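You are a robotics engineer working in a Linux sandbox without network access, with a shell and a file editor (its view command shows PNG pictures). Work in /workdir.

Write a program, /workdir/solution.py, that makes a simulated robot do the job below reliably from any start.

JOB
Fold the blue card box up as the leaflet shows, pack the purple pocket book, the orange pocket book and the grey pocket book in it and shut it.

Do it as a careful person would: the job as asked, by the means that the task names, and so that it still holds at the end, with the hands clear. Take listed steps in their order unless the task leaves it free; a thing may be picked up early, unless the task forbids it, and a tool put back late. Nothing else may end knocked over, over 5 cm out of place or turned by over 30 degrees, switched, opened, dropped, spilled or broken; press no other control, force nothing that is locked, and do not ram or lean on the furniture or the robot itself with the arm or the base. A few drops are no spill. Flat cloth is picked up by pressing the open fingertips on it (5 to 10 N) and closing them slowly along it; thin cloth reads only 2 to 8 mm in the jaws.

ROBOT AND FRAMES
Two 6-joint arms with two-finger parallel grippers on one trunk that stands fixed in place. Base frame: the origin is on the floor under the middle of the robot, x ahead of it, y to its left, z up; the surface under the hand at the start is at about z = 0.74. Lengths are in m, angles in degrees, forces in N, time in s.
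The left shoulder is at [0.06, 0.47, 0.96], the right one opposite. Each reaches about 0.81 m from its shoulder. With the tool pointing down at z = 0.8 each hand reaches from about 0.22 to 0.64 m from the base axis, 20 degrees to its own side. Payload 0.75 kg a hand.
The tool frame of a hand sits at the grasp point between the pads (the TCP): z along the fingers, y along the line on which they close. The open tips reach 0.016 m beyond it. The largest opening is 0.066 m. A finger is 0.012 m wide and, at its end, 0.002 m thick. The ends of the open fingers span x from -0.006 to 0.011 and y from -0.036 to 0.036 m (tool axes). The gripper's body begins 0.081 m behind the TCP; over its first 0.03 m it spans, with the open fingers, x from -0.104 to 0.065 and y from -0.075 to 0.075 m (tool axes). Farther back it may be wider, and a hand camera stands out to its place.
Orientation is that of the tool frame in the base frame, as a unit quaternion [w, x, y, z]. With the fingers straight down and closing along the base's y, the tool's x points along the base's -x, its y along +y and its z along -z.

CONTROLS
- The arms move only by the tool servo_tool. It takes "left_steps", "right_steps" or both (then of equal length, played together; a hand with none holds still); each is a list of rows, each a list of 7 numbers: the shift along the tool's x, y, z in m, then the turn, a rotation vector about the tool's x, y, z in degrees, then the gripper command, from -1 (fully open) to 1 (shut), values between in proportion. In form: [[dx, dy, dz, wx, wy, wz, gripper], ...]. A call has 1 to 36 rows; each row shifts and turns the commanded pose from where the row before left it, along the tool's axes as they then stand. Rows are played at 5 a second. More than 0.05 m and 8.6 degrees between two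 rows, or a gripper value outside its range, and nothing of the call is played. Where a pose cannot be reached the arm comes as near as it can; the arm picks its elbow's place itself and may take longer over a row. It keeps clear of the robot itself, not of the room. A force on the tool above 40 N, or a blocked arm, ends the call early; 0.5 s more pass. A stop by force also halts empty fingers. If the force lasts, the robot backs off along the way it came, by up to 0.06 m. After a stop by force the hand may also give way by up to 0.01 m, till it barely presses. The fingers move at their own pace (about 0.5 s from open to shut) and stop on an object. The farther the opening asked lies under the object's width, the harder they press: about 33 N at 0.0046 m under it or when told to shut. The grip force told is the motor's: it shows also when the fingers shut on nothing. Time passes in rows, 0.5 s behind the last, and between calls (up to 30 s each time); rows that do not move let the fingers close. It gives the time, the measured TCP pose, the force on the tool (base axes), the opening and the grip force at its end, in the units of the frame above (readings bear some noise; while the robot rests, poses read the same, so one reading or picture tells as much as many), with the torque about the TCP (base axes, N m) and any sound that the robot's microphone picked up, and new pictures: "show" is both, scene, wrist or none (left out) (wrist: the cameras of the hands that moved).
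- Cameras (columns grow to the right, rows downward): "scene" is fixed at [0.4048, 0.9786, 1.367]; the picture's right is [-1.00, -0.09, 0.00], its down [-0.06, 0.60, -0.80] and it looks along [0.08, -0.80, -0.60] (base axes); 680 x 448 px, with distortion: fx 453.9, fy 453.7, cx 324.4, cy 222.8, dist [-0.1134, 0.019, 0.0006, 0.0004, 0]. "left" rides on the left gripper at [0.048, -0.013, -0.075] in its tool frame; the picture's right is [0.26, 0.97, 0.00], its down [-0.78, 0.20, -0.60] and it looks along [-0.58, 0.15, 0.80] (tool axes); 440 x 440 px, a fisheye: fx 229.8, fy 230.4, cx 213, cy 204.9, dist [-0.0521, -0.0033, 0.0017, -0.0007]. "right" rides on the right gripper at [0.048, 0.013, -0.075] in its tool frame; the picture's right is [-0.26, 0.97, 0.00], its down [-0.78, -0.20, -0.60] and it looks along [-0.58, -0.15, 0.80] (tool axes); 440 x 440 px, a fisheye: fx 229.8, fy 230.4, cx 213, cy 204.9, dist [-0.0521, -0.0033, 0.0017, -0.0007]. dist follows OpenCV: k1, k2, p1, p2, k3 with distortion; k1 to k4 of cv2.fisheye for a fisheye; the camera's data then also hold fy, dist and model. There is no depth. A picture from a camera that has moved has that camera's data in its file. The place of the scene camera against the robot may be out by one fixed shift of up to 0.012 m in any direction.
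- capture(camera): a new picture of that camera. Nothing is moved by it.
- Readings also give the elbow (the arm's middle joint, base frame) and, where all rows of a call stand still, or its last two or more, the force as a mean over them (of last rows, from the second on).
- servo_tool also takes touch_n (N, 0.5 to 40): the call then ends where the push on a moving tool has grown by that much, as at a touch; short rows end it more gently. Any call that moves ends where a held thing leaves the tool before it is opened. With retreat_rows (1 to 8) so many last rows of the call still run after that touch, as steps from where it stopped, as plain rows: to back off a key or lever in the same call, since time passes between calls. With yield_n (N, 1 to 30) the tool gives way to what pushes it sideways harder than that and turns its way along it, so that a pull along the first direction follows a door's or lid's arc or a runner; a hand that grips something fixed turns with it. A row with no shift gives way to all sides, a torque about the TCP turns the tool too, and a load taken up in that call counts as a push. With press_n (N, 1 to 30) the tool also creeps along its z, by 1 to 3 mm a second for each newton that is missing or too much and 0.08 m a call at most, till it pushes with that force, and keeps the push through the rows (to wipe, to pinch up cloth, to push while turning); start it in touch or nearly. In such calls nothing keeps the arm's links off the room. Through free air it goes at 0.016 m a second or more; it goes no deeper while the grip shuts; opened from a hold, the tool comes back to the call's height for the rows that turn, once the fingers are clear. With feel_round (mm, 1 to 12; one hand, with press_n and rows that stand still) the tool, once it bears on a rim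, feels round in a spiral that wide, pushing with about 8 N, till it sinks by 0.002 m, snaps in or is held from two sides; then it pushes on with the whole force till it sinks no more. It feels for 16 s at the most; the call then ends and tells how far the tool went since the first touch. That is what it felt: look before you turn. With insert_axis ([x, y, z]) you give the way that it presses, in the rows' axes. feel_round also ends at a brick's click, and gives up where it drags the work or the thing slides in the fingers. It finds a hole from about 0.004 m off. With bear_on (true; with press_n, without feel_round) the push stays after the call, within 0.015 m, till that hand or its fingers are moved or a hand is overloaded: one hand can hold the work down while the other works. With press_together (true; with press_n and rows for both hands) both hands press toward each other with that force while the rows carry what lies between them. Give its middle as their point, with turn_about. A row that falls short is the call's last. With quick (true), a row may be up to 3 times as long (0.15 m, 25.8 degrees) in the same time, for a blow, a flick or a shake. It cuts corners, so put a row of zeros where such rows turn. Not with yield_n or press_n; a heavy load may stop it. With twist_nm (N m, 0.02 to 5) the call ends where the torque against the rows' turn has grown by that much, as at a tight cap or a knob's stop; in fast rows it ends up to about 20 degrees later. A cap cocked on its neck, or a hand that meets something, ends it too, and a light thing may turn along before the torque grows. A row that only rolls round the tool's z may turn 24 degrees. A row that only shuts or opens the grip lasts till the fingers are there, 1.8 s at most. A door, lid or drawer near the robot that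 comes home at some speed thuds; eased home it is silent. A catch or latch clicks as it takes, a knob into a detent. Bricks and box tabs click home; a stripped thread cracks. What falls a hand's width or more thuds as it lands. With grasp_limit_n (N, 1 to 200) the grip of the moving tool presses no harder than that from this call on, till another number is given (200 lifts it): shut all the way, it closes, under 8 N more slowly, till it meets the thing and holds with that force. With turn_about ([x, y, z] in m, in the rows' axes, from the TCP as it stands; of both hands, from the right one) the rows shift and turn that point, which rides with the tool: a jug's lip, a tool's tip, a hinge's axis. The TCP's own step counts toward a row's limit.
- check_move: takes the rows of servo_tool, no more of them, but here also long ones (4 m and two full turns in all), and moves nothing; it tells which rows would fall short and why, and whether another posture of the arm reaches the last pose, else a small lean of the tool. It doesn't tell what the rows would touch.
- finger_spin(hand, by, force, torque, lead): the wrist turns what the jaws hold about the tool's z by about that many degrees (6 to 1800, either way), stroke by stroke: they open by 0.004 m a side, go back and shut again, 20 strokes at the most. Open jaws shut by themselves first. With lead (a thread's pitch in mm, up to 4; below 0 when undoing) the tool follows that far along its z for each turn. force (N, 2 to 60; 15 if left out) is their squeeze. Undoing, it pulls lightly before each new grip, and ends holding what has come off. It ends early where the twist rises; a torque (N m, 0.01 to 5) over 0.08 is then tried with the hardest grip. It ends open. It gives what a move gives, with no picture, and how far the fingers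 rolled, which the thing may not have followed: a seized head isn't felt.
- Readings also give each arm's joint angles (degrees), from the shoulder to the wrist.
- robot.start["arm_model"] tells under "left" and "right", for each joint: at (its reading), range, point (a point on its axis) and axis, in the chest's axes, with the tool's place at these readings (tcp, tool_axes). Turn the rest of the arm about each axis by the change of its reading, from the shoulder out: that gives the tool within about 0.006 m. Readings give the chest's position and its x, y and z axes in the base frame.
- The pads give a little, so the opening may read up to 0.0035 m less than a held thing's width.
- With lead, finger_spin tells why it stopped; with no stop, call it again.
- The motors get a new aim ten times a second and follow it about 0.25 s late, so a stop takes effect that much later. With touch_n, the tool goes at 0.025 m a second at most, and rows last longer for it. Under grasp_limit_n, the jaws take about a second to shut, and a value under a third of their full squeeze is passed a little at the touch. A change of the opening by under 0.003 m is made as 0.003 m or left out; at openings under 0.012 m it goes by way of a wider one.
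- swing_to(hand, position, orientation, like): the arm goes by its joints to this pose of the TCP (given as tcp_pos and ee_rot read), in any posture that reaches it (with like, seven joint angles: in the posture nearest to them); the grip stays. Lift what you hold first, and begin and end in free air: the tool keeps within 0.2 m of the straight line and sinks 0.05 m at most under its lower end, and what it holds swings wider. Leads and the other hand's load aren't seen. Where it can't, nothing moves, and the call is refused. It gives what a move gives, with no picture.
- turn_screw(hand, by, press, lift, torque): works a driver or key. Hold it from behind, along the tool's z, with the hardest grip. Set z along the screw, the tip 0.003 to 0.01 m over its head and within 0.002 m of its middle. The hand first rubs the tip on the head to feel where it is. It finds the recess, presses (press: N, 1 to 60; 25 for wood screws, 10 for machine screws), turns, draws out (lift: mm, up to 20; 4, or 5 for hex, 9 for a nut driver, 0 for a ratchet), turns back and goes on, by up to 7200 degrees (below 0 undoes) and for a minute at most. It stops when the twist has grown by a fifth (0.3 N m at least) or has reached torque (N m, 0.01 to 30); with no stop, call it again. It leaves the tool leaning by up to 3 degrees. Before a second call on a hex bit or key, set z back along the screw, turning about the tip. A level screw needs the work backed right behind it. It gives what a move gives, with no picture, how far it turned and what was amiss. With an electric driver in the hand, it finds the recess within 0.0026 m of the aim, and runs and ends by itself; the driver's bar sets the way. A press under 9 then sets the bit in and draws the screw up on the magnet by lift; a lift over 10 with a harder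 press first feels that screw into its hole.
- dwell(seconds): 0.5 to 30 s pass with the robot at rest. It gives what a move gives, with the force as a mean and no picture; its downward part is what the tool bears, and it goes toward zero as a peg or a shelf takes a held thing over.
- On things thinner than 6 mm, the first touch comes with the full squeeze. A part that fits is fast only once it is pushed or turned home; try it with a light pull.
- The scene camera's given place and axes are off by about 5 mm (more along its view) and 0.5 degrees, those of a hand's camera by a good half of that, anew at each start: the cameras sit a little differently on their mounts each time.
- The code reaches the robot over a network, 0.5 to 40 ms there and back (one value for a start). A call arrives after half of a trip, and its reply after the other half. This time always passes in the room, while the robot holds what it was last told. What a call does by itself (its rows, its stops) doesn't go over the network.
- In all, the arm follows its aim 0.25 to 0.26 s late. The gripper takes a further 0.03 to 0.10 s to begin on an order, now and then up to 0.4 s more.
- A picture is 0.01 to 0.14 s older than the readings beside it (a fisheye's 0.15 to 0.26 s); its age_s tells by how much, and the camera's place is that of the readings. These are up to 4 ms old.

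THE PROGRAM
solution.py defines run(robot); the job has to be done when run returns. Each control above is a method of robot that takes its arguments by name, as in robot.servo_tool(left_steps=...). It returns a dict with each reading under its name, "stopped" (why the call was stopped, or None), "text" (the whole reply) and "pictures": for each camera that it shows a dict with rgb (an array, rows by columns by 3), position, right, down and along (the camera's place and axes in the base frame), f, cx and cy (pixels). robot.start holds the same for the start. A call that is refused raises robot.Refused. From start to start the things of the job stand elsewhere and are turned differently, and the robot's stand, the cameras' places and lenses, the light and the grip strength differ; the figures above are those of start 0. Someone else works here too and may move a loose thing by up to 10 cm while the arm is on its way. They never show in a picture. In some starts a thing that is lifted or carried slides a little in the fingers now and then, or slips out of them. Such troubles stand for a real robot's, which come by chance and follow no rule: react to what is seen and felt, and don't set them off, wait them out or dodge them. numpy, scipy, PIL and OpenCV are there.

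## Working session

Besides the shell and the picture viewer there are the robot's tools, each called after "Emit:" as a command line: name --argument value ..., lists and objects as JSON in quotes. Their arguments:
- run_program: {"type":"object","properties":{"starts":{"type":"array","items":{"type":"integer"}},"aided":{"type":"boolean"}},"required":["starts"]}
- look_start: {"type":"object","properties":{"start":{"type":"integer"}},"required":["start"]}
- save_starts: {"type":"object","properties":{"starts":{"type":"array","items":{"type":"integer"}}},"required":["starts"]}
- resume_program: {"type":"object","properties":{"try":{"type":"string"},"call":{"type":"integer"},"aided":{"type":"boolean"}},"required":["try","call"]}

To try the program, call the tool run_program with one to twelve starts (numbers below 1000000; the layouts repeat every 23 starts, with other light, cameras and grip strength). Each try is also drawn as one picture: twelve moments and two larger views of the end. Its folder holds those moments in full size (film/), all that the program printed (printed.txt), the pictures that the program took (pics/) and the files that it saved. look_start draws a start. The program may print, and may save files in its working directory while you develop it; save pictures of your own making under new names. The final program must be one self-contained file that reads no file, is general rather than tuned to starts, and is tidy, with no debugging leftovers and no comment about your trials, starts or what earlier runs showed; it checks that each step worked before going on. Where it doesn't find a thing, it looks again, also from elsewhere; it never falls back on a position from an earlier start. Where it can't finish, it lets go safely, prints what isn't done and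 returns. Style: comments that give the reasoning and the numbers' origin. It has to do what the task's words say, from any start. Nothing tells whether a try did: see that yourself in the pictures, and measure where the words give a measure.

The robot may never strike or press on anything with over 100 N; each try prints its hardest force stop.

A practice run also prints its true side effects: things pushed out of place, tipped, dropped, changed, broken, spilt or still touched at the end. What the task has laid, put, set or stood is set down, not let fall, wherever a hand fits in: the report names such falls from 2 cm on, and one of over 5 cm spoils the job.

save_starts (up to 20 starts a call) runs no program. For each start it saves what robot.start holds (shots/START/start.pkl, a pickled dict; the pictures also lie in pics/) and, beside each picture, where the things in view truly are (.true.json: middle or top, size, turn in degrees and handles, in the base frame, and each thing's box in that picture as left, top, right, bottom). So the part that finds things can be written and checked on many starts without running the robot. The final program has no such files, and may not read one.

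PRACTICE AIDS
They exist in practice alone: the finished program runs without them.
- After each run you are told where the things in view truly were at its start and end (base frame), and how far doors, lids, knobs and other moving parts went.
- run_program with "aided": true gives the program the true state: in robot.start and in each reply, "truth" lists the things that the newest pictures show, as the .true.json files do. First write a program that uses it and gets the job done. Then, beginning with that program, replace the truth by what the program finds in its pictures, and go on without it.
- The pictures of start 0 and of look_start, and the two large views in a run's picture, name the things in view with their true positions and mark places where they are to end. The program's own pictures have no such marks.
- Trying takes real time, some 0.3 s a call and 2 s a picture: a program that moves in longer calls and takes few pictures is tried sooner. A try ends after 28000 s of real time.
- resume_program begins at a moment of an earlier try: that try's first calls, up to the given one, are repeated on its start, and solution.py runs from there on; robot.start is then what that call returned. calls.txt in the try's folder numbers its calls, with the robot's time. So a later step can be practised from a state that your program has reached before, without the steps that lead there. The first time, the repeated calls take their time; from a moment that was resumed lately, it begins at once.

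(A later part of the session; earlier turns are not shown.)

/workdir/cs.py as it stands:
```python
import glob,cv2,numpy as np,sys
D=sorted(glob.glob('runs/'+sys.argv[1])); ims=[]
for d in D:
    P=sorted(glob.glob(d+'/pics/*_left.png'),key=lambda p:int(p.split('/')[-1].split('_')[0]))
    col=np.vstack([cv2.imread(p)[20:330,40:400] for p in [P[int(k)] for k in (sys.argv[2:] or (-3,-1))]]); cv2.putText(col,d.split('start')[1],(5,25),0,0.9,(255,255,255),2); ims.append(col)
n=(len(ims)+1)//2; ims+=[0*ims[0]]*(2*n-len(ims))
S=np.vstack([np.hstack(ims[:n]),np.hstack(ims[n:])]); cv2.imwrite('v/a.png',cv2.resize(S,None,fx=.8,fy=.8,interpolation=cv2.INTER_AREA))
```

Emit:
run_program --starts '[233,234,235,236,237,238,239,240,241,242,243,254]'

```text
start 233: the program ran to its end; ended at 1771 s after 1029 calls; force stops 0; side effects: none; picture: runs/142_start233/film.png
truly, at the start (base frame, m): blue card box middle [0.443, 0.251, 0.741], turned -75.0 degrees; purple pocket book middle [0.375, 0.045, 0.748], turned 65.0 degrees; blue card box inside top [0.445, 0.251, 0.743], turned -75.0 degrees; orange pocket book middle [0.491, 0.015, 0.748], turned 159.0 degrees; grey pocket book middle [0.587, -0.202, 0.748], turned 128.0 degrees; blue card box left side middle [0.409, 0.377, 0.741], turned to 0.0 degrees (shut 90.0, open 0.0); blue card box left front ear middle [0.322, 0.353, 0.741], turned to -0.0 degrees (shut 90.0, open 0.0); blue card box front wall middle [0.358, 0.227, 0.741], turned to -0.0 degrees (shut 90.0, open 0.0); blue card box wall top middle [0.332, 0.22, 0.741], turned to -0.0 degrees (shut 90.0, open 0.0); blue card box inner wall middle [0.306, 0.213, 0.741], turned to -0.0 degrees (shut 90.0, open 0.0); blue card box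 left back ear middle [0.493, 0.4, 0.741], turned to 0.0 degrees (shut 90.0, open 0.0); blue card box back wall middle [0.528, 0.274, 0.741], turned to -0.0 degrees (shut 90.0, open 0.0); letter i block middle [0.343, -0.133, 0.752], turned -86.0 degrees; blue card box left lid wing middle [0.579, 0.412, 0.741], turned to 0.0 degrees (shut 90.0, open 0.0); blue card box right side middle [0.478, 0.125, 0.741], turned to 0.0 degrees (shut 90.0, open 0.0); blue card box right front ear middle [0.391, 0.101, 0.741], turned to -0.0 degrees (shut 90.0, open 0.0)
truly, at the end (base frame, m): blue card box inside top [0.414, 0.188, 0.743], turned -69.0 degrees; blue card box left lid wing middle [0.381, 0.285, 0.769], turned to 89.1 degrees (shut 90.0, open 0.0); blue card box left side middle [0.375, 0.287, 0.766], turned to 91.3 degrees (shut 90.0, open 0.0); blue card box lid middle [0.419, 0.19, 0.787], turned to 95.0 degrees (shut 90.0, open 0.0); blue card box wall top middle [0.356, 0.166, 0.789], turned to 94.9 degrees (shut 90.0, open 0.0); blue card box inner wall middle [0.359, 0.167, 0.765], turned to 84.8 degrees (shut 90.0, open 0.0); blue card box lid flap middle [0.364, 0.169, 0.765], turned to 84.0 degrees (shut 90.0, open 0.0); blue card box front wall middle [0.353, 0.165, 0.766], turned to 89.5 degrees (shut 90.0, open 0.0); blue card box back wall middle [0.474, 0.211, 0.766], turned to 87.5 degrees (shut 90.0, open 0.0); iron type frame middle [0.614, -0.459, 0.75], turned -95.0 degrees; letter r block middle [0.568, -0.304, 0.752], turned -94.0 degrees; letter i block middle [0.343, -0.133, 0.752], turned -86.0 degrees
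truly, parts that move: blue card box left side turns from 90 (shut) to 0 (open) degrees: 0 at the start, 0 to 157.2 on the way, 91.3 at the end; blue card box left front ear turns from 90 (shut) to 0 (open) degrees: -0 at the start, -66.6 to 149.5 on the way, 89.6 at the end; blue card box front wall turns from 90 (shut) to 0 (open) degrees: -0 at the start, -0.1 to 90.5 on the way, 89.5 at the end; blue card box wall top turns from 90 (shut) to 0 (open) degrees: -0 at the start, -0 to 144.7 on the way, 94.9 at the end; blue card box inner wall turns from 90 (shut) to 0 (open) degrees: -0 at the start, -1 to 110 on the way, 84.8 at the end; blue card box left back ear turns from 90 (shut) to 0 (open) degrees: 0 at the start, -66.6 to 150 on the way, 89.5 at the end; blue card box back wall turns from 90 (shut) to 0 (open) degrees: -0 at the start, -0.7 to 90.5 on the way, 87.5 at the end; blue card box left lid wing turns from 90 (shut) to 0 (open) degrees: 0 at the start, 0 to 155.8 on the way, 89.1 at the end

start 234: the program ran to its end; ended at 1831 s after 1055 calls; force stops 0; side effects: none; picture: runs/142_start234/film.png
truly, at the start (base frame, m): blue card box middle [0.367, 0.157, 0.741], turned -74.0 degrees; purple pocket book middle [0.413, -0.101, 0.748], turned 72.0 degrees; blue card box inside top [0.369, 0.157, 0.743], turned -74.0 degrees; orange pocket book middle [0.335, -0.221, 0.748], turned 152.0 degrees; grey pocket book middle [0.337, -0.456, 0.748], turned 105.0 degrees; letter r block middle [0.466, -0.393, 0.752], turned -95.0 degrees; letter i block middle [0.245, -0.217, 0.752], turned -88.0 degrees; star block middle [0.536, -0.401, 0.752], turned -94.0 degrees; letter x block middle [0.613, -0.339, 0.752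], turned -94.0 degrees; blue card box wall top middle [0.256, 0.124, 0.741], turned to -0.0 degrees (shut 90.0, open 0.0); blue card box front wall middle [0.283, 0.132, 0.741], turned to -0.0 degrees (shut 90.0, open 0.0); blue card box inner wall middle [0.231, 0.117, 0.741], turned to -0.0 degrees (shut 90.0, open 0.0); letter i block middle [0.605, -0.409, 0.752], turned -95.0 degrees; blue card box right front ear middle [0.318, 0.006, 0.741], turned to -0.0 degrees (shut 90.0, open 0.0); blue card box right side middle [0.404, 0.031, 0.741], turned to 0.0 degrees (shut 90.0, open 0.0); blue card box left front ear middle [0.244, 0.257, 0.741], turned to -0.0 degrees (shut 90.0, open 0.0)
truly, at the end (base frame, m): blue card box inside top [0.337, 0.219, 0.743], turned -76.0 degrees; blue card box left lid wing middle [0.316, 0.318, 0.769], turned to 90.8 degrees (shut 90.0, open 0.0); blue card box left side middle [0.31, 0.322, 0.766], turned to 90.5 degrees (shut 90.0, open 0.0); letter r block middle [0.466, -0.393, 0.752], turned -95.0 degrees; blue card box lid middle [0.343, 0.22, 0.787], turned to 95.0 degrees (shut 90.0, open 0.0); blue card box wall top middle [0.276, 0.204, 0.789], turned to 94.8 degrees (shut 90.0, open 0.0); iron type frame middle [0.509, -0.549, 0.75], turned -97.0 degrees; blue card box back wall middle [0.399, 0.234, 0.766], turned to 87.5 degrees (shut 90.0, open 0.0); blue card box lid flap middle [0.284, 0.206, 0.764], turned to 84.5 degrees (shut 90.0, open 0.0); blue card box inner wall middle [0.28, 0.205, 0.765], turned to 84.4 degrees (shut 90.0, open 0.0); blue card box front wall middle [0.273, 0.203, 0.766], turned to 89.4 degrees (shut 90.0, open 0.0); letter i block middle [0.245, -0.217, 0.752], turned -88.0 degrees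; star block middle [0.536, -0.401, 0.752], turned -94.0 degrees; letter i block middle [0.605, -0.409, 0.752], turned -95.0 degrees
truly, parts that move: blue card box wall top turns from 90 (shut) to 0 (open) degrees: -0 at the start, -0 to 139.7 on the way, 94.8 at the end; blue card box front wall turns from 90 (shut) to 0 (open) degrees: -0 at the start, -0.1 to 90.3 on the way, 89.4 at the end; blue card box inner wall turns from 90 (shut) to 0 (open) degrees: -0 at the start, -1.2 to 109.7 on the way, 84.4 at the end; blue card box right front ear turns from 90 (shut) to 0 (open) degrees: -0 at the start, -73.4 to 149.8 on the way, 89.6 at the end; blue card box right side turns from 90 (shut) to 0 (open) degrees: 0 at the start, 0 to 159.3 on the way, 90.5 at the end; blue card box left front ear turns from 90 (shut) to 0 (open) degrees: -0 at the start, -67.1 to 149.3 on the way, 89.6 at the end; blue card box back wall turns from 90 (shut) to 0 (open) degrees: -0 at the start, -0.7 to 90.5 on the way, 87.5 at the end; blue card box left side turns from 90 (shut) to 0 (open) degrees: 0 at the start, 0 to 157.3 on the way, 90.5 at the end

start 235: the program ran to its end; ended at 1889 s after 1100 calls; force stops 0; side effects: none; picture: runs/142_start235/film.png
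truly, at the start (base frame, m): blue card box middle [0.381, 0.413, 0.741], turned -109.0 degrees; purple pocket book middle [0.481, 0.163, 0.748], turned -104.0 degrees; blue card box inside top [0.383, 0.413, 0.743], turned -109.0 degrees; orange pocket book middle [0.403, 0.042, 0.748], turned 153.0 degrees; grey pocket book middle [0.42, -0.129, 0.748], turned 119.0 degrees; letter i block middle [0.304, -0.028, 0.752], turned -76.0 degrees; blue card box right side middle [0.338, 0.29, 0.741], turned to 0.0 degrees (shut 90.0, open 0.0); blue card box right front ear middle [0.253, 0.319, 0.741], turned to -0.0 degrees (shut 90.0, open 0.0); blue card box front wall middle [0.298, 0.442, 0.741], turned to -0.0 degrees (shut 90.0, open 0.0); blue card box wall top middle [0.272, 0.451, 0.741], turned to -0.0 degrees (shut 90.0, open 0.0); blue card box inner wall middle [0.246, 0.46, 0.741], turned to -0.0 degrees (shut 90.0, open 0.0); blue card box right back ear middle [0.421, 0.262, 0.741], turned to 0.0 degrees (shut 90.0, open 0.0); blue card box back wall middle [0.464, 0.385, 0.741], turned to -0.0 degrees (shut 90.0, open 0.0); blue card box left side middle [0.424, 0.537, 0.741], turned to 0.0 degrees (shut 90.0, open 0.0); blue card box left front ear middle [0.339, 0.566, 0.741], turned to -0.0 degrees (shut 90.0, open 0.0); blue card box right lid wing middle [0.507, 0.244, 0.741], turned to 0.0 degrees (shut 90.0, open 0.0)
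truly, at the end (base frame, m): blue card box left lid wing middle [0.309, 0.339, 0.773], turned to 89.7 degrees (shut 90.0, open 0.0); blue card box left side middle [0.304, 0.342, 0.766], turned to 89.8 degrees (shut 90.0, open 0.0); blue card box lid middle [0.338, 0.241, 0.79], turned to 91.9 degrees (shut 90.0, open 0.0); blue card box wall top middle [0.272, 0.224, 0.789], turned to 94.4 degrees (shut 90.0, open 0.0); blue card box lid flap middle [0.28, 0.226, 0.771], turned to 87.4 degrees (shut 90.0, open 0.0); blue card box back wall middle [0.394, 0.256, 0.766], turned to 87.3 degrees (shut 90.0, open 0.0); blue card box inner wall middle [0.276, 0.225, 0.765], turned to 84.9 degrees (shut 90.0, open 0.0); blue card box front wall middle [0.269, 0.223, 0.766], turned to 89.4 degrees (shut 90.0, open 0.0); blue card box right lid wing middle [0.361, 0.141, 0.773], turned to 88.0 degrees (shut 90.0, open 0.0); blue card box right side middle [0.358, 0.136, 0.766], turned to 90.7 degrees (shut 90.0, open 0.0)
truly, parts that move: blue card box right side turns from 90 (shut) to 0 (open) degrees: 0 at the start, 0 to 158.5 on the way, 90.7 at the end; blue card box right front ear turns from 90 (shut) to 0 (open) degrees: -0 at the start, -70.8 to 150.9 on the way, 89.6 at the end; blue card box front wall turns from 90 (shut) to 0 (open) degrees: -0 at the start, -0.1 to 90.6 on the way, 89.4 at the end; blue card box wall top turns from 90 (shut) to 0 (open) degrees: -0 at the start, -0 to 137.7 on the way, 94.4 at the end; blue card box inner wall turns from 90 (shut) to 0 (open) degrees: -0 at the start, -1.1 to 109.8 on the way, 84.9 at the end; blue card box right back ear turns from 90 (shut) to 0 (open) degrees: 0 at the start, -70.8 to 150.4 on the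 way, 89.4 at the end; blue card box back wall turns from 90 (shut) to 0 (open) degrees: -0 at the start, -0.7 to 90.5 on the way, 87.3 at the end; blue card box left side turns from 90 (shut) to 0 (open) degrees: 0 at the start, 0 to 154.9 on the way, 89.8 at the end

start 236: the program ran to its end; ended at 2271 s after 1369 calls; force stops 1, the hardest at 40 N; side effects: none; picture: runs/142_start236/film.png
truly, at the start (base frame, m): blue card box middle [0.373, 0.402, 0.741], turned -73.0 degrees; purple pocket book middle [0.421, 0.092, 0.748], turned -57.0 degrees; blue card box inside top [0.375, 0.402, 0.743], turned -73.0 degrees; orange pocket book middle [0.274, 0.116, 0.748], turned 25.0 degrees; grey pocket book middle [0.387, -0.136, 0.748], turned 162.0 degrees; letter i block middle [0.277, -0.029, 0.752], turned -76.0 degrees; blue card box right front ear middle [0.326, 0.251, 0.741], turned to -0.0 degrees (shut 90.0, open 0.0); blue card box front wall middle [0.289, 0.376, 0.741], turned to -0.0 degrees (shut 90.0, open 0.0); blue card box wall top middle [0.263, 0.368, 0.741], turned to -0.0 degrees (shut 90.0, open 0.0); blue card box inner wall middle [0.237, 0.36, 0.741], turned to -0.0 degrees (shut 90.0, open 0.0); blue card box left front ear middle [0.249, 0.5, 0.741], turned to -0.0 degrees (shut 90.0, open 0.0); letter r block middle [0.529, -0.158, 0.752], turned -84.0 degrees; blue card box left side middle [0.335, 0.527, 0.741], turned to 0.0 degrees (shut 90.0, open 0.0); blue card box right side middle [0.412, 0.277, 0.741], turned to 0.0 degrees (shut 90.0, open 0.0); blue card box back wall middle [0.457, 0.428, 0.741], turned to -0.0 degrees (shut 90.0, open 0.0); blue card box left back ear middle [0.419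, 0.552, 0.741], turned to 0.0 degrees (shut 90.0, open 0.0)
truly, at the end (base frame, m): blue card box left lid wing middle [0.3, 0.342, 0.772], turned to 90.5 degrees (shut 90.0, open 0.0); blue card box left side middle [0.295, 0.345, 0.766], turned to 90.0 degrees (shut 90.0, open 0.0); blue card box lid middle [0.334, 0.246, 0.79], turned to 92.1 degrees (shut 90.0, open 0.0); blue card box wall top middle [0.27, 0.225, 0.789], turned to 93.8 degrees (shut 90.0, open 0.0); blue card box back wall middle [0.39, 0.264, 0.766], turned to 87.3 degrees (shut 90.0, open 0.0); blue card box lid flap middle [0.277, 0.228, 0.771], turned to 87.4 degrees (shut 90.0, open 0.0); blue card box inner wall middle [0.273, 0.226, 0.766], turned to 85.4 degrees (shut 90.0, open 0.0); blue card box front wall middle [0.266, 0.224, 0.766], turned to 89.4 degrees (shut 90.0, open 0.0); blue card box right side middle [0.36, 0.143, 0.766], turned to 91.3 degrees (shut 90.0, open 0.0)
truly, parts that move: blue card box right front ear turns from 90 (shut) to 0 (open) degrees: -0 at the start, -68.6 to 152.3 on the way, 89.6 at the end; blue card box front wall turns from 90 (shut) to 0 (open) degrees: -0 at the start, -0.2 to 90.6 on the way, 89.4 at the end; blue card box wall top turns from 90 (shut) to 0 (open) degrees: -0 at the start, -0 to 143.2 on the way, 93.8 at the end; blue card box inner wall turns from 90 (shut) to 0 (open) degrees: -0 at the start, -1.1 to 108.8 on the way, 85.4 at the end; blue card box left front ear turns from 90 (shut) to 0 (open) degrees: -0 at the start, -60.9 to 150.2 on the way, 89.6 at the end; blue card box left side turns from 90 (shut) to 0 (open) degrees: 0 at the start, 0 to 155.4 on the way, 90 at the end; blue card box right side turns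 from 90 (shut) to 0 (open) degrees: 0 at the start, 0 to 158 on the way, 91.3 at the end; blue card box back wall turns from 90 (shut) to 0 (open) degrees: -0 at the start, -0.7 to 90.5 on the way, 87.3 at the end

start 237: the program ran to its end; ended at 1707 s after 993 calls; force stops 0; side effects: none; picture: runs/142_start237/film.png
truly, at the start (base frame, m): blue card box middle [0.369, 0.185, 0.741], turned -92.0 degrees; purple pocket book middle [0.474, -0.189, 0.748], turned 77.0 degrees; blue card box inside top [0.37, 0.185, 0.743], turned -92.0 degrees; orange pocket book middle [0.512, -0.097, 0.748], turned -109.0 degrees; grey pocket book middle [0.293, -0.083, 0.748], turned -123.0 degrees; blue card box back wall middle [0.457, 0.182, 0.741], turned to -0.0 degrees (shut 90.0, open 0.0); blue card box left back ear middle [0.461, 0.313, 0.741], turned to 0.0 degrees (shut 90.0, open 0.0); blue card box left side middle [0.373, 0.316, 0.741], turned to 0.0 degrees (shut 90.0, open 0.0); letter i block middle [0.269, -0.209, 0.752], turned -84.0 degrees; blue card box lid middle [0.54, 0.18, 0.741], turned to -0.0 degrees (shut 90.0, open 0.0); blue card box left lid wing middle [0.547, 0.299, 0.741], turned to 0.0 degrees (shut 90.0, open 0.0); blue card box right side middle [0.365, 0.055, 0.741], turned to 0.0 degrees (shut 90.0, open 0.0); blue card box front wall middle [0.28, 0.188, 0.741], turned to -0.0 degrees (shut 90.0, open 0.0); blue card box right front ear middle [0.275, 0.058, 0.741], turned to -0.0 degrees (shut 90.0, open 0.0); blue card box left front ear middle [0.283, 0.319, 0.741], turned to -0.0 degrees (shut 90.0, open 0.0); blue card box wall top middle [0.253, 0.189, 0.741], turned to -0.0 degrees (shut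 90.0, open 0.0)
truly, at the end (base frame, m): blue card box inside top [0.342, 0.195, 0.743], turned -74.0 degrees; blue card box left lid wing middle [0.316, 0.294, 0.77], turned to 88.1 degrees (shut 90.0, open 0.0); blue card box left side middle [0.311, 0.296, 0.766], turned to 90.4 degrees (shut 90.0, open 0.0); letter r block middle [0.502, -0.369, 0.752], turned -91.0 degrees; blue card box lid middle [0.347, 0.196, 0.788], turned to 94.2 degrees (shut 90.0, open 0.0); blue card box wall top middle [0.282, 0.177, 0.789], turned to 94.9 degrees (shut 90.0, open 0.0); letter i block middle [0.269, -0.209, 0.752], turned -84.0 degrees; iron type frame middle [0.556, -0.521, 0.75], turned -93.0 degrees; blue card box back wall middle [0.403, 0.212, 0.766], turned to 87.5 degrees (shut 90.0, open 0.0); blue card box lid flap middle [0.29, 0.179, 0.766], turned to 84.9 degrees (shut 90.0, open 0.0); blue card box inner wall middle [0.285, 0.178, 0.765], turned to 84.8 degrees (shut 90.0, open 0.0); blue card box front wall middle [0.279, 0.176, 0.766], turned to 89.5 degrees (shut 90.0, open 0.0); star block middle [0.572, -0.372, 0.752], turned -90.0 degrees
truly, parts that move: blue card box back wall turns from 90 (shut) to 0 (open) degrees: -0 at the start, -0.6 to 90.5 on the way, 87.5 at the end; blue card box left back ear turns from 90 (shut) to 0 (open) degrees: 0 at the start, -66.3 to 150.4 on the way, 89.4 at the end; blue card box left side turns from 90 (shut) to 0 (open) degrees: 0 at the start, 0 to 157.1 on the way, 90.4 at the end; blue card box lid turns from 90 (shut) to 0 (open) degrees: -0 at the start, -0.1 to 94.2 on the way, 94.2 at the end; blue card box left lid wing turns from 90 (shut) to 0 (open) degrees: 0 at the start, 0 to 154.5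 on the way, 88.1 at the end; blue card box right side turns from 90 (shut) to 0 (open) degrees: 0 at the start, 0 to 159.4 on the way, 90.4 at the end; blue card box front wall turns from 90 (shut) to 0 (open) degrees: -0 at the start, -0.1 to 90.5 on the way, 89.5 at the end; blue card box right front ear turns from 90 (shut) to 0 (open) degrees: -0 at the start, -73.9 to 150.4 on the way, 89.6 at the end

start 238: the program ran to its end; ended at 2000 s after 1184 calls; force stops 0; side effects: none; picture: runs/142_start238/film.png
truly, at the start (base frame, m): blue card box middle [0.47, 0.047, 0.741], turned 66.0 degrees; purple pocket book middle [0.59, -0.184, 0.748], turned 111.0 degrees; blue card box inside top [0.469, 0.047, 0.743], turned 66.0 degrees; orange pocket book middle [0.402, -0.191, 0.748], turned 105.0 degrees; grey pocket book middle [0.325, -0.317, 0.748], turned 49.0 degrees; blue card box back wall middle [0.39, 0.083, 0.741], turned to -0.0 degrees (shut 90.0, open 0.0); blue card box lid middle [0.314, 0.117, 0.741], turned to -0.0 degrees (shut 90.0, open 0.0); blue card box left back ear middle [0.337, -0.036, 0.741], turned to 0.0 degrees (shut 90.0, open 0.0); blue card box left lid wing middle [0.262, 0.009, 0.741], turned to 0.0 degrees (shut 90.0, open 0.0); letter i block middle [0.28, -0.232, 0.752], turned -81.0 degrees; blue card box left side middle [0.417, -0.073, 0.741], turned to 0.0 degrees (shut 90.0, open 0.0); blue card box lid flap middle [0.242, 0.149, 0.741], turned to 0.0 degrees (shut 90.0, open 0.0); letter r block middle [0.52, -0.383, 0.752], turned -89.0 degrees; blue card box right lid wing middle [0.36, 0.227, 0.741], turned to 0.0 degrees (shut 90.0, open 0.0); blue card box right back ear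 middle [0.443, 0.202, 0.741], turned to 0.0 degrees (shut 90.0, open 0.0); blue card box front wall middle [0.551, 0.011, 0.741], turned to -0.0 degrees (shut 90.0, open 0.0)
truly, at the end (base frame, m): blue card box inside top [0.326, 0.133, 0.743], turned -63.0 degrees; blue card box left lid wing middle [0.282, 0.225, 0.769], turned to 90.6 degrees (shut 90.0, open 0.0); blue card box left side middle [0.275, 0.227, 0.766], turned to 90.2 degrees (shut 90.0, open 0.0); letter i block middle [0.28, -0.232, 0.752], turned -81.0 degrees; letter r block middle [0.52, -0.383, 0.752], turned -89.0 degrees; blue card box lid middle [0.33, 0.136, 0.787], turned to 95.3 degrees (shut 90.0, open 0.0); blue card box back wall middle [0.382, 0.163, 0.766], turned to 87.6 degrees (shut 90.0, open 0.0); iron type frame middle [0.579, -0.533, 0.75], turned -90.0 degrees; star block middle [0.59, -0.383, 0.752], turned -88.0 degrees; blue card box wall top middle [0.27, 0.104, 0.789], turned to 94.9 degrees (shut 90.0, open 0.0)
truly, parts that move: blue card box back wall turns from 90 (shut) to 0 (open) degrees: -0 at the start, -0.7 to 90.5 on the way, 87.6 at the end; blue card box lid turns from 90 (shut) to 0 (open) degrees: -0 at the start, -0.1 to 95.3 on the way, 95.3 at the end; blue card box left back ear turns from 90 (shut) to 0 (open) degrees: 0 at the start, -73.6 to 152.8 on the way, 89.4 at the end; blue card box left lid wing turns from 90 (shut) to 0 (open) degrees: 0 at the start, 0 to 156.8 on the way, 90.6 at the end; blue card box left side turns from 90 (shut) to 0 (open) degrees: 0 at the start, 0 to 159.5 on the way, 90.2 at the end; blue card box lid flap turns from 90 (shut) to 0 (open) degrees: 0 at the start, 0 to 105.4 on the way, 84.3 at the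 end; blue card box right lid wing turns from 90 (shut) to 0 (open) degrees: 0 at the start, 0 to 157.7 on the way, 92 at the end; blue card box right back ear turns from 90 (shut) to 0 (open) degrees: 0 at the start, -64.7 to 149.6 on the way, 89.4 at the end

start 239: the program ran to its end; ended at 1639 s after 953 calls; force stops 0; side effects: none; picture: runs/142_start239/film.png
truly, at the start (base frame, m): blue card box middle [0.41, 0.228, 0.741], turned -70.0 degrees; purple pocket book middle [0.328, -0.074, 0.748], turned -123.0 degrees; blue card box inside top [0.412, 0.229, 0.743], turned -70.0 degrees; orange pocket book middle [0.619, -0.175, 0.748], turned -118.0 degrees; grey pocket book middle [0.451, -0.253, 0.748], turned -32.0 degrees; blue card box back wall middle [0.493, 0.258, 0.741], turned to -0.0 degrees (shut 90.0, open 0.0); blue card box front wall middle [0.327, 0.198, 0.741], turned to -0.0 degrees (shut 90.0, open 0.0); blue card box left side middle [0.366, 0.351, 0.741], turned to 0.0 degrees (shut 90.0, open 0.0); blue card box wall top middle [0.302, 0.189, 0.741], turned to -0.0 degrees (shut 90.0, open 0.0); blue card box right side middle [0.455, 0.105, 0.741], turned to 0.0 degrees (shut 90.0, open 0.0); letter i block middle [0.293, -0.22, 0.752], turned -76.0 degrees; blue card box left back ear middle [0.448, 0.381, 0.741], turned to 0.0 degrees (shut 90.0, open 0.0); blue card box right back ear middle [0.537, 0.135, 0.741], turned to 0.0 degrees (shut 90.0, open 0.0); blue card box lid middle [0.571, 0.287, 0.741], turned to -0.0 degrees (shut 90.0, open 0.0); blue card box inner wall middle [0.276, 0.179, 0.741], turned to -0.0 degrees (shut 90.0, open 0.0); blue card box left front ear middle [0.281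, 0.32, 0.741], turned to -0.0 degrees (shut 90.0, open 0.0)
truly, at the end (base frame, m): blue card box left lid wing middle [0.319, 0.302, 0.771], turned to 87.8 degrees (shut 90.0, open 0.0); blue card box left side middle [0.314, 0.305, 0.766], turned to 89.7 degrees (shut 90.0, open 0.0); blue card box lid middle [0.349, 0.204, 0.789], turned to 93.5 degrees (shut 90.0, open 0.0); letter i block middle [0.293, -0.22, 0.752], turned -76.0 degrees; blue card box wall top middle [0.283, 0.186, 0.789], turned to 94.3 degrees (shut 90.0, open 0.0); blue card box back wall middle [0.405, 0.219, 0.766], turned to 87.4 degrees (shut 90.0, open 0.0); blue card box lid flap middle [0.291, 0.188, 0.768], turned to 86.1 degrees (shut 90.0, open 0.0); blue card box inner wall middle [0.287, 0.187, 0.765], turned to 84.8 degrees (shut 90.0, open 0.0); blue card box front wall middle [0.28, 0.185, 0.766], turned to 89.4 degrees (shut 90.0, open 0.0); letter r block middle [0.546, -0.347, 0.752], turned -84.0 degrees; iron type frame middle [0.62, -0.491, 0.75], turned -85.0 degrees
truly, parts that move: blue card box back wall turns from 90 (shut) to 0 (open) degrees: -0 at the start, -0.7 to 90.5 on the way, 87.4 at the end; blue card box front wall turns from 90 (shut) to 0 (open) degrees: -0 at the start, -0.1 to 90.5 on the way, 89.4 at the end; blue card box left side turns from 90 (shut) to 0 (open) degrees: 0 at the start, 0 to 156.9 on the way, 89.7 at the end; blue card box wall top turns from 90 (shut) to 0 (open) degrees: -0 at the start, -0 to 138 on the way, 94.3 at the end; blue card box right side turns from 90 (shut) to 0 (open) degrees: 0 at the start, 0 to 153.2 on the way, 91.2 at the end; blue card box left back ear turns from 90 (shut) to 0 (open) degrees: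 0 at the start, -65.9 to 145.2 on the way, 89.4 at the end; blue card box right back ear turns from 90 (shut) to 0 (open) degrees: 0 at the start, -45.4 to 152.8 on the way, 89.5 at the end; blue card box lid turns from 90 (shut) to 0 (open) degrees: -0 at the start, -0.1 to 93.5 on the way, 93.5 at the end

start 240: the program ran to its end; ended at 1946 s after 1127 calls; force stops 0; side effects: none; picture: runs/142_start240/film.png
truly, at the start (base frame, m): blue card box middle [0.531, 0.305, 0.741], turned 73.0 degrees; purple pocket book middle [0.433, -0.047, 0.748], turned 16.0 degrees; blue card box inside top [0.529, 0.306, 0.743], turned 73.0 degrees; orange pocket book middle [0.427, -0.205, 0.748], turned 86.0 degrees; grey pocket book middle [0.473, 0.087, 0.748], turned 65.0 degrees; letter i block middle [0.305, -0.087, 0.752], turned -81.0 degrees; blue card box left lid wing middle [0.329, 0.242, 0.741], turned to 0.0 degrees (shut 90.0, open 0.0); blue card box left back ear middle [0.408, 0.207, 0.741], turned to 0.0 degrees (shut 90.0, open 0.0); blue card box lid middle [0.367, 0.356, 0.741], turned to -0.0 degrees (shut 90.0, open 0.0); blue card box back wall middle [0.446, 0.331, 0.741], turned to -0.0 degrees (shut 90.0, open 0.0); blue card box left side middle [0.492, 0.181, 0.741], turned to 0.0 degrees (shut 90.0, open 0.0); blue card box lid flap middle [0.292, 0.379, 0.741], turned to 0.0 degrees (shut 90.0, open 0.0); blue card box left front ear middle [0.578, 0.154, 0.741], turned to -0.0 degrees (shut 90.0, open 0.0); letter r block middle [0.545, -0.238, 0.752], turned -89.0 degrees; blue card box right lid wing middle [0.4, 0.471, 0.741], turned to 0.0 degrees (shut 90.0, open 0.0); blue card box right back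 ear middle [0.485, 0.456, 0.741], turned to 0.0 degrees (shut 90.0, open 0.0)
truly, at the end (base frame, m): blue card box inside top [0.308, 0.159, 0.743], turned -56.0 degrees; blue card box left lid wing middle [0.252, 0.245, 0.769], turned to 89.0 degrees (shut 90.0, open 0.0); blue card box left side middle [0.246, 0.245, 0.766], turned to 91.3 degrees (shut 90.0, open 0.0); blue card box back wall middle [0.36, 0.195, 0.766], turned to 87.5 degrees (shut 90.0, open 0.0); blue card box lid middle [0.312, 0.162, 0.787], turned to 94.6 degrees (shut 90.0, open 0.0); blue card box wall top middle [0.256, 0.123, 0.789], turned to 94.8 degrees (shut 90.0, open 0.0); blue card box lid flap middle [0.263, 0.128, 0.765], turned to 85.0 degrees (shut 90.0, open 0.0); blue card box inner wall middle [0.259, 0.126, 0.765], turned to 84.3 degrees (shut 90.0, open 0.0); iron type frame middle [0.604, -0.388, 0.75], turned -90.0 degrees; blue card box front wall middle [0.253, 0.122, 0.766], turned to 89.4 degrees (shut 90.0, open 0.0)
truly, parts that move: blue card box left lid wing turns from 90 (shut) to 0 (open) degrees: 0 at the start, 0 to 153.5 on the way, 89 at the end; blue card box left back ear turns from 90 (shut) to 0 (open) degrees: 0 at the start, -71.1 to 151.3 on the way, 89.5 at the end; blue card box lid turns from 90 (shut) to 0 (open) degrees: -0 at the start, -0.2 to 94.6 on the way, 94.6 at the end; blue card box back wall turns from 90 (shut) to 0 (open) degrees: -0 at the start, -0.7 to 90.5 on the way, 87.5 at the end; blue card box left side turns from 90 (shut) to 0 (open) degrees: 0 at the start, 0 to 158.7 on the way, 91.3 at the end; blue card box lid flap turns from 90 (shut) to 0 (open) degrees: 0 at the start, 0 to 103.9 on the way, 85 at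 the end; blue card box left front ear turns from 90 (shut) to 0 (open) degrees: -0 at the start, -71.2 to 150.5 on the way, 89.6 at the end; blue card box right lid wing turns from 90 (shut) to 0 (open) degrees: 0 at the start, 0 to 155.7 on the way, 89.1 at the end

start 241: the program ran to its end; ended at 1973 s after 1166 calls; force stops 0; side effects: none; picture: runs/142_start241/film.png
truly, at the start (base frame, m): blue card box middle [0.353, 0.349, 0.741], turned -107.0 degrees; purple pocket book middle [0.349, 0.001, 0.748], turned -69.0 degrees; blue card box inside top [0.355, 0.348, 0.743], turned -107.0 degrees; orange pocket book middle [0.529, 0.073, 0.748], turned -164.0 degrees; grey pocket book middle [0.424, -0.194, 0.748], turned -90.0 degrees; letter i block middle [0.295, -0.07, 0.752], turned -75.0 degrees; blue card box left side middle [0.391, 0.474, 0.741], turned to 0.0 degrees (shut 90.0, open 0.0); blue card box left back ear middle [0.475, 0.449, 0.741], turned to 0.0 degrees (shut 90.0, open 0.0); blue card box left front ear middle [0.304, 0.499, 0.741], turned to -0.0 degrees (shut 90.0, open 0.0); blue card box back wall middle [0.438, 0.323, 0.741], turned to -0.0 degrees (shut 90.0, open 0.0); blue card box front wall middle [0.269, 0.374, 0.741], turned to -0.0 degrees (shut 90.0, open 0.0); blue card box wall top middle [0.242, 0.382, 0.741], turned to -0.0 degrees (shut 90.0, open 0.0); blue card box inner wall middle [0.217, 0.389, 0.741], turned to -0.0 degrees (shut 90.0, open 0.0); blue card box left lid wing middle [0.554, 0.414, 0.741], turned to 0.0 degrees (shut 90.0, open 0.0); blue card box lid middle [0.517, 0.3, 0.741], turned to -0.0 degrees (shut 90.0, open 0.0); blue card box right side middle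 [0.316, 0.223, 0.741], turned to 0.0 degrees (shut 90.0, open 0.0)
truly, at the end (base frame, m): blue card box inside top [0.338, 0.217, 0.743], turned -77.0 degrees; blue card box left lid wing middle [0.318, 0.318, 0.77], turned to 88.5 degrees (shut 90.0, open 0.0); blue card box left side middle [0.313, 0.32, 0.766], turned to 90.9 degrees (shut 90.0, open 0.0); blue card box lid middle [0.343, 0.218, 0.787], turned to 94.5 degrees (shut 90.0, open 0.0); blue card box wall top middle [0.277, 0.203, 0.789], turned to 93.7 degrees (shut 90.0, open 0.0); blue card box lid flap middle [0.285, 0.205, 0.766], turned to 85.1 degrees (shut 90.0, open 0.0); blue card box back wall middle [0.4, 0.231, 0.766], turned to 87.5 degrees (shut 90.0, open 0.0); blue card box inner wall middle [0.281, 0.204, 0.766], turned to 85.5 degrees (shut 90.0, open 0.0); blue card box front wall middle [0.274, 0.203, 0.766], turned to 89.4 degrees (shut 90.0, open 0.0)
truly, parts that move: blue card box left side turns from 90 (shut) to 0 (open) degrees: 0 at the start, 0 to 158.4 on the way, 90.9 at the end; blue card box left back ear turns from 90 (shut) to 0 (open) degrees: 0 at the start, -70.8 to 152.2 on the way, 89.5 at the end; blue card box left front ear turns from 90 (shut) to 0 (open) degrees: -0 at the start, -70.8 to 152 on the way, 89.6 at the end; blue card box back wall turns from 90 (shut) to 0 (open) degrees: -0 at the start, -0.6 to 90.5 on the way, 87.5 at the end; blue card box front wall turns from 90 (shut) to 0 (open) degrees: -0 at the start, -0.1 to 90.5 on the way, 89.4 at the end; blue card box wall top turns from 90 (shut) to 0 (open) degrees: -0 at the start, -0 to 138.3 on the way, 93.7 at the end; blue card box inner wall turns from 90 (shut) to 0 (open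) degrees: -0 at the start, -1.2 to 110.3 on the way, 85.5 at the end; blue card box left lid wing turns from 90 (shut) to 0 (open) degrees: 0 at the start, 0 to 153.9 on the way, 88.5 at the end

start 242: the program ran to its end; ended at 1823 s after 1066 calls; force stops 0; side effects: none; picture: runs/142_start242/film.png
truly, at the start (base frame, m): blue card box middle [0.349, 0.143, 0.741], turned -82.0 degrees; purple pocket book middle [0.408, -0.211, 0.748], turned 55.0 degrees; blue card box inside top [0.351, 0.144, 0.743], turned -82.0 degrees; orange pocket book middle [0.516, -0.07, 0.748], turned 139.0 degrees; grey pocket book middle [0.327, -0.466, 0.748], turned -54.0 degrees; letter i block middle [0.278, -0.211, 0.752], turned -85.0 degrees; blue card box right side middle [0.367, 0.014, 0.741], turned to 0.0 degrees (shut 90.0, open 0.0); blue card box front wall middle [0.261, 0.131, 0.741], turned to -0.0 degrees (shut 90.0, open 0.0); blue card box back wall middle [0.436, 0.155, 0.741], turned to -0.0 degrees (shut 90.0, open 0.0); blue card box wall top middle [0.234, 0.128, 0.741], turned to -0.0 degrees (shut 90.0, open 0.0); blue card box right front ear middle [0.278, 0.002, 0.741], turned to -0.0 degrees (shut 90.0, open 0.0); blue card box right back ear middle [0.453, 0.026, 0.741], turned to 0.0 degrees (shut 90.0, open 0.0); blue card box inner wall middle [0.208, 0.124, 0.741], turned to -0.0 degrees (shut 90.0, open 0.0); blue card box left side middle [0.331, 0.273, 0.741], turned to 0.0 degrees (shut 90.0, open 0.0); blue card box lid middle [0.519, 0.167, 0.741], turned to -0.0 degrees (shut 90.0, open 0.0); blue card box left front ear middle [0.242, 0.261, 0.741], turned to -0.0 degrees (shut 90.0, open 0.0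)
truly, at the end (base frame, m): blue card box inside top [0.334, 0.197, 0.743], turned -76.0 degrees; blue card box left lid wing middle [0.312, 0.297, 0.77], turned to 89.7 degrees (shut 90.0, open 0.0); blue card box left side middle [0.306, 0.3, 0.766], turned to 90.3 degrees (shut 90.0, open 0.0); blue card box lid middle [0.339, 0.198, 0.788], turned to 93.8 degrees (shut 90.0, open 0.0); letter r block middle [0.508, -0.375, 0.752], turned -93.0 degrees; blue card box wall top middle [0.273, 0.182, 0.789], turned to 94.6 degrees (shut 90.0, open 0.0); blue card box back wall middle [0.395, 0.212, 0.766], turned to 87.5 degrees (shut 90.0, open 0.0); letter i block middle [0.278, -0.211, 0.752], turned -85.0 degrees; blue card box lid flap middle [0.281, 0.184, 0.767], turned to 85.8 degrees (shut 90.0, open 0.0); blue card box inner wall middle [0.276, 0.183, 0.765], turned to 84.6 degrees (shut 90.0, open 0.0); blue card box front wall middle [0.269, 0.181, 0.766], turned to 89.4 degrees (shut 90.0, open 0.0); iron type frame middle [0.558, -0.529, 0.75], turned -94.0 degrees; star block middle [0.578, -0.38, 0.752], turned -92.0 degrees
truly, parts that move: blue card box right side turns from 90 (shut) to 0 (open) degrees: 0 at the start, 0 to 158.9 on the way, 89.8 at the end; blue card box front wall turns from 90 (shut) to 0 (open) degrees: -0 at the start, -0.1 to 90.4 on the way, 89.4 at the end; blue card box back wall turns from 90 (shut) to 0 (open) degrees: -0 at the start, -0.5 to 90.5 on the way, 87.5 at the end; blue card box wall top turns from 90 (shut) to 0 (open) degrees: -0 at the start, -0 to 142.7 on the way, 94.6 at the end; blue card box right front ear turns from 90 (shut) to 0 (open) degrees: -0 at the start, -71.8 to 152.1 on the way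, 89.6 at the end; blue card box right back ear turns from 90 (shut) to 0 (open) degrees: 0 at the start, -71.8 to 150.5 on the way, 89.4 at the end; blue card box inner wall turns from 90 (shut) to 0 (open) degrees: -0 at the start, -1.1 to 109.8 on the way, 84.6 at the end; blue card box left side turns from 90 (shut) to 0 (open) degrees: 0 at the start, 0 to 157.6 on the way, 90.3 at the end

start 243: the program ran to its end; ended at 1678 s after 968 calls; force stops 0; side effects: none; picture: runs/142_start243/film.png
truly, at the start (base frame, m): blue card box middle [0.465, 0.32, 0.741], turned -75.0 degrees; purple pocket book middle [0.555, 0.058, 0.748], turned 29.0 degrees; blue card box inside top [0.466, 0.321, 0.743], turned -75.0 degrees; orange pocket book middle [0.42, 0.051, 0.748], turned 103.0 degrees; grey pocket book middle [0.446, -0.092, 0.748], turned 93.0 degrees; letter i block middle [0.272, -0.062, 0.752], turned -86.0 degrees; blue card box wall top middle [0.353, 0.291, 0.741], turned to -0.0 degrees (shut 90.0, open 0.0); blue card box inner wall middle [0.327, 0.284, 0.741], turned to -0.0 degrees (shut 90.0, open 0.0); blue card box front wall middle [0.379, 0.298, 0.741], turned to -0.0 degrees (shut 90.0, open 0.0); blue card box right front ear middle [0.411, 0.171, 0.741], turned to -0.0 degrees (shut 90.0, open 0.0); blue card box left front ear middle [0.344, 0.423, 0.741], turned to -0.0 degrees (shut 90.0, open 0.0); letter r block middle [0.499, -0.231, 0.752], turned -94.0 degrees; blue card box right side middle [0.498, 0.194, 0.741], turned to 0.0 degrees (shut 90.0, open 0.0); blue card box left side middle [0.431, 0.446, 0.741], turned to 0.0 degrees (shut 90.0, open 0.0); blue card box back wall middle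 [0.55, 0.343, 0.741], turned to -0.0 degrees (shut 90.0, open 0.0); star block middle [0.569, -0.237, 0.752], turned -93.0 degrees
truly, at the end (base frame, m): blue card box inside top [0.341, 0.227, 0.743], turned -79.0 degrees; blue card box left lid wing middle [0.323, 0.327, 0.771], turned to 90.4 degrees (shut 90.0, open 0.0); blue card box left side middle [0.318, 0.331, 0.766], turned to 90.2 degrees (shut 90.0, open 0.0); blue card box lid middle [0.346, 0.228, 0.789], turned to 92.9 degrees (shut 90.0, open 0.0); blue card box wall top middle [0.279, 0.214, 0.789], turned to 93.4 degrees (shut 90.0, open 0.0); blue card box lid flap middle [0.287, 0.216, 0.769], turned to 86.7 degrees (shut 90.0, open 0.0); blue card box inner wall middle [0.283, 0.215, 0.766], turned to 85.8 degrees (shut 90.0, open 0.0); blue card box front wall middle [0.276, 0.214, 0.766], turned to 89.4 degrees (shut 90.0, open 0.0); blue card box back wall middle [0.403, 0.239, 0.766], turned to 87.4 degrees (shut 90.0, open 0.0); iron type frame middle [0.546, -0.386, 0.75], turned -95.0 degrees; letter r block middle [0.499, -0.231, 0.752], turned -94.0 degrees; blue card box right lid wing middle [0.363, 0.127, 0.771], turned to 88.9 degrees (shut 90.0, open 0.0); blue card box right side middle [0.36, 0.122, 0.766], turned to 90.4 degrees (shut 90.0, open 0.0)
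truly, parts that move: blue card box wall top turns from 90 (shut) to 0 (open) degrees: -0 at the start, -0 to 138.5 on the way, 93.4 at the end; blue card box inner wall turns from 90 (shut) to 0 (open) degrees: -0 at the start, -1.1 to 109.8 on the way, 85.8 at the end; blue card box front wall turns from 90 (shut) to 0 (open) degrees: -0 at the start, -0.1 to 90.5 on the way, 89.4 at the end; blue card box right front ear turns from 90 (shut) to 0 (open) degrees: -0 at the start, -69.7 to 153.5 on the way, 89.6 at the end; blue card box left front ear turns from 90 (shut) to 0 (open) degrees: -0 at the start, -64.7 to 149.1 on the way, 89.6 at the end; blue card box right side turns from 90 (shut) to 0 (open) degrees: 0 at the start, 0 to 158.4 on the way, 90.4 at the end; blue card box left side turns from 90 (shut) to 0 (open) degrees: 0 at the start, 0 to 156.7 on the way, 90.2 at the end; blue card box back wall turns from 90 (shut) to 0 (open) degrees: -0 at the start, -0.7 to 90.5 on the way, 87.4 at the end

start 254: the program ran to its end; ended at 1858 s after 1076 calls; force stops 0; side effects: none; picture: runs/142_start254/film.png
truly, at the start (base frame, m): blue card box middle [0.404, 0.332, 0.741], turned -99.0 degrees; purple pocket book middle [0.639, 0.091, 0.748], turned -102.0 degrees; blue card box inside top [0.406, 0.332, 0.743], turned -99.0 degrees; orange pocket book middle [0.553, -0.004, 0.748], turned 118.0 degrees; grey pocket book middle [0.328, -0.136, 0.748], turned 23.0 degrees; blue card box front wall middle [0.317, 0.346, 0.741], turned to -0.0 degrees (shut 90.0, open 0.0); blue card box left side middle [0.425, 0.461, 0.741], turned to 0.0 degrees (shut 90.0, open 0.0); blue card box back wall middle [0.491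, 0.318, 0.741], turned to -0.0 degrees (shut 90.0, open 0.0); blue card box wall top middle [0.29, 0.351, 0.741], turned to -0.0 degrees (shut 90.0, open 0.0); blue card box left front ear middle [0.336, 0.475, 0.741], turned to -0.0 degrees (shut 90.0, open 0.0); blue card box inner wall middle [0.263, 0.355, 0.741], turned to -0.0 degrees (shut 90.0, open 0.0); blue card box left back ear middle [0.511, 0.447, 0.741], turned to 0.0 degrees (shut 90.0, open 0.0); blue card box right side middle [0.383, 0.203, 0.741], turned to 0.0 degrees (shut 90.0, open 0.0); blue card box right front ear middle [0.295, 0.218, 0.741], turned to -0.0 degrees (shut 90.0, open 0.0); blue card box lid middle [0.573, 0.305, 0.741], turned to -0.0 degrees (shut 90.0, open 0.0); blue card box right back ear middle [0.47, 0.19, 0.741], turned to 0.0 degrees (shut 90.0, open 0.0)
truly, at the end (base frame, m): blue card box inside top [0.35, 0.218, 0.743], turned -78.0 degrees; blue card box left lid wing middle [0.332, 0.319, 0.769], turned to 89.4 degrees (shut 90.0, open 0.0); blue card box left side middle [0.326, 0.322, 0.766], turned to 90.8 degrees (shut 90.0, open 0.0); blue card box lid middle [0.356, 0.219, 0.787], turned to 95.0 degrees (shut 90.0, open 0.0); blue card box wall top middle [0.289, 0.205, 0.789], turned to 94.8 degrees (shut 90.0, open 0.0); blue card box inner wall middle [0.293, 0.206, 0.765], turned to 84.3 degrees (shut 90.0, open 0.0); blue card box lid flap middle [0.297, 0.207, 0.764], turned to 84.6 degrees (shut 90.0, open 0.0); blue card box front wall middle [0.286, 0.204, 0.766], turned to 89.4 degrees (shut 90.0, open 0.0); blue card box back wall middle [0.412, 0.232, 0.766], turned to 87.6 degrees (shut 90.0, open 0.0); blue card box right lid wing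 middle [0.375, 0.121, 0.769], turned to 93.8 degrees (shut 90.0, open 0.0)
truly, parts that move: blue card box front wall turns from 90 (shut) to 0 (open) degrees: -0 at the start, -0.1 to 90 on the way, 89.4 at the end; blue card box left side turns from 90 (shut) to 0 (open) degrees: 0 at the start, 0 to 158.7 on the way, 90.8 at the end; blue card box back wall turns from 90 (shut) to 0 (open) degrees: -0 at the start, -0.7 to 90.5 on the way, 87.6 at the end; blue card box wall top turns from 90 (shut) to 0 (open) degrees: -0 at the start, -0 to 140 on the way, 94.8 at the end; blue card box left front ear turns from 90 (shut) to 0 (open) degrees: -0 at the start, -71.6 to 151.9 on the way, 89.6 at the end; blue card box inner wall turns from 90 (shut) to 0 (open) degrees: -0 at the start, -1 to 109.8 on the way, 84.3 at the end; blue card box left back ear turns from 90 (shut) to 0 (open) degrees: 0 at the start, -71.6 to 150.8 on the way, 89.5 at the end; blue card box right side turns from 90 (shut) to 0 (open) degrees: 0 at the start, 0 to 158.8 on the way, 90 at the end
```

```bash
cd /workdir && for d in runs/142_*; do echo $d $(wc -c < $d/printed.txt); done; python3 cs.py '142*'; cmp solution.py runs/142_start254/solution.py && echo same; head -30 solution.py; tail -32 solution.py; grep -n -i -E "start [0-9]|trial|earlier run|debug|pickle|imwrite" solution.py
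```

```text
runs/142_start233 0
runs/142_start234 0
runs/142_start235 0
runs/142_start236 0
runs/142_start237 0
runs/142_start238 0
runs/142_start239 0
runs/142_start240 0
runs/142_start241 0
runs/142_start242 0
runs/142_start243 0
runs/142_start254 0
same
"""Fold a flat card blank into a box, pack three pocket books in it and shut its lid.

The steps follow the leaflet: raise the two sides, turn their four ears in, roll the front wall over
the ears until its tabs click into the base, lay the books in, fold the lid's wings and flap, and
tuck the lid in.

The arms' readings are off by several degrees, so each arm first calibrates itself and its camera on
the outline of the flat blank. From then on a model of the box (its place and the angle of each
crease) is fitted to a new picture after every move, and a move is repeated until the picture, the
jaws' opening or a click shows that it worked. Card springs back, so each crease is bent well beyond
its angle and held there. The left hand does the folding; the right one holds the box still and
passes on books that lie out of the left one's reach.

Lengths are in mm, angles in degrees and forces in N throughout; only the robot's calls use metres.
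"""
import copy
import re
from collections import deque
from contextlib import suppress
from itertools import islice, product

import cv2
import numpy as np
from scipy.ndimage import map_coordinates
from scipy.spatial.distance import cdist
from scipy.spatial.transform import Rotation

TABLE = 740.0    # the height of its top, from the robot's description
X, Y, Z = np.eye(3)

        """Close the lid until it stays down. It has no catch: the springy flap holds it against the front wall."""
        for _ in range(4):
            home = self.attempt(self.close_lid)
            if self.is_shut() and home:
                self.attempt(self.push_back)
                if self.is_shut():
                    return
        raise Failed("the lid does not stay shut")


# --------------------------------------------------------------------------------------- the job

STEPS = (("find the blank and the books", Packer.find_things),
         ("fold up the sides", Packer.fold_sides),
         ("turn in the ears", Packer.fold_ears),
         ("roll and lock the front wall", Packer.lock_front),
         ("pack the books", Packer.pack),
         ("fold the lid's wings and flap", Packer.fold_lid_edges),
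         ("shut the lid", Packer.shut))


def run(robot):
    packer = Packer(robot)
    for n, (_, step) in enumerate(STEPS):
        try:
            step(packer)
        except (Failed, robot.Refused) as reason:
            print("Gave up: %s. Not done: %s." % (reason, ", ".join(what for what, _ in STEPS[n:])))
            break
    for step in (packer.get_clear, packer.left.park, packer.right.park):
        with suppress(Failed, robot.Refused):
            step()
```

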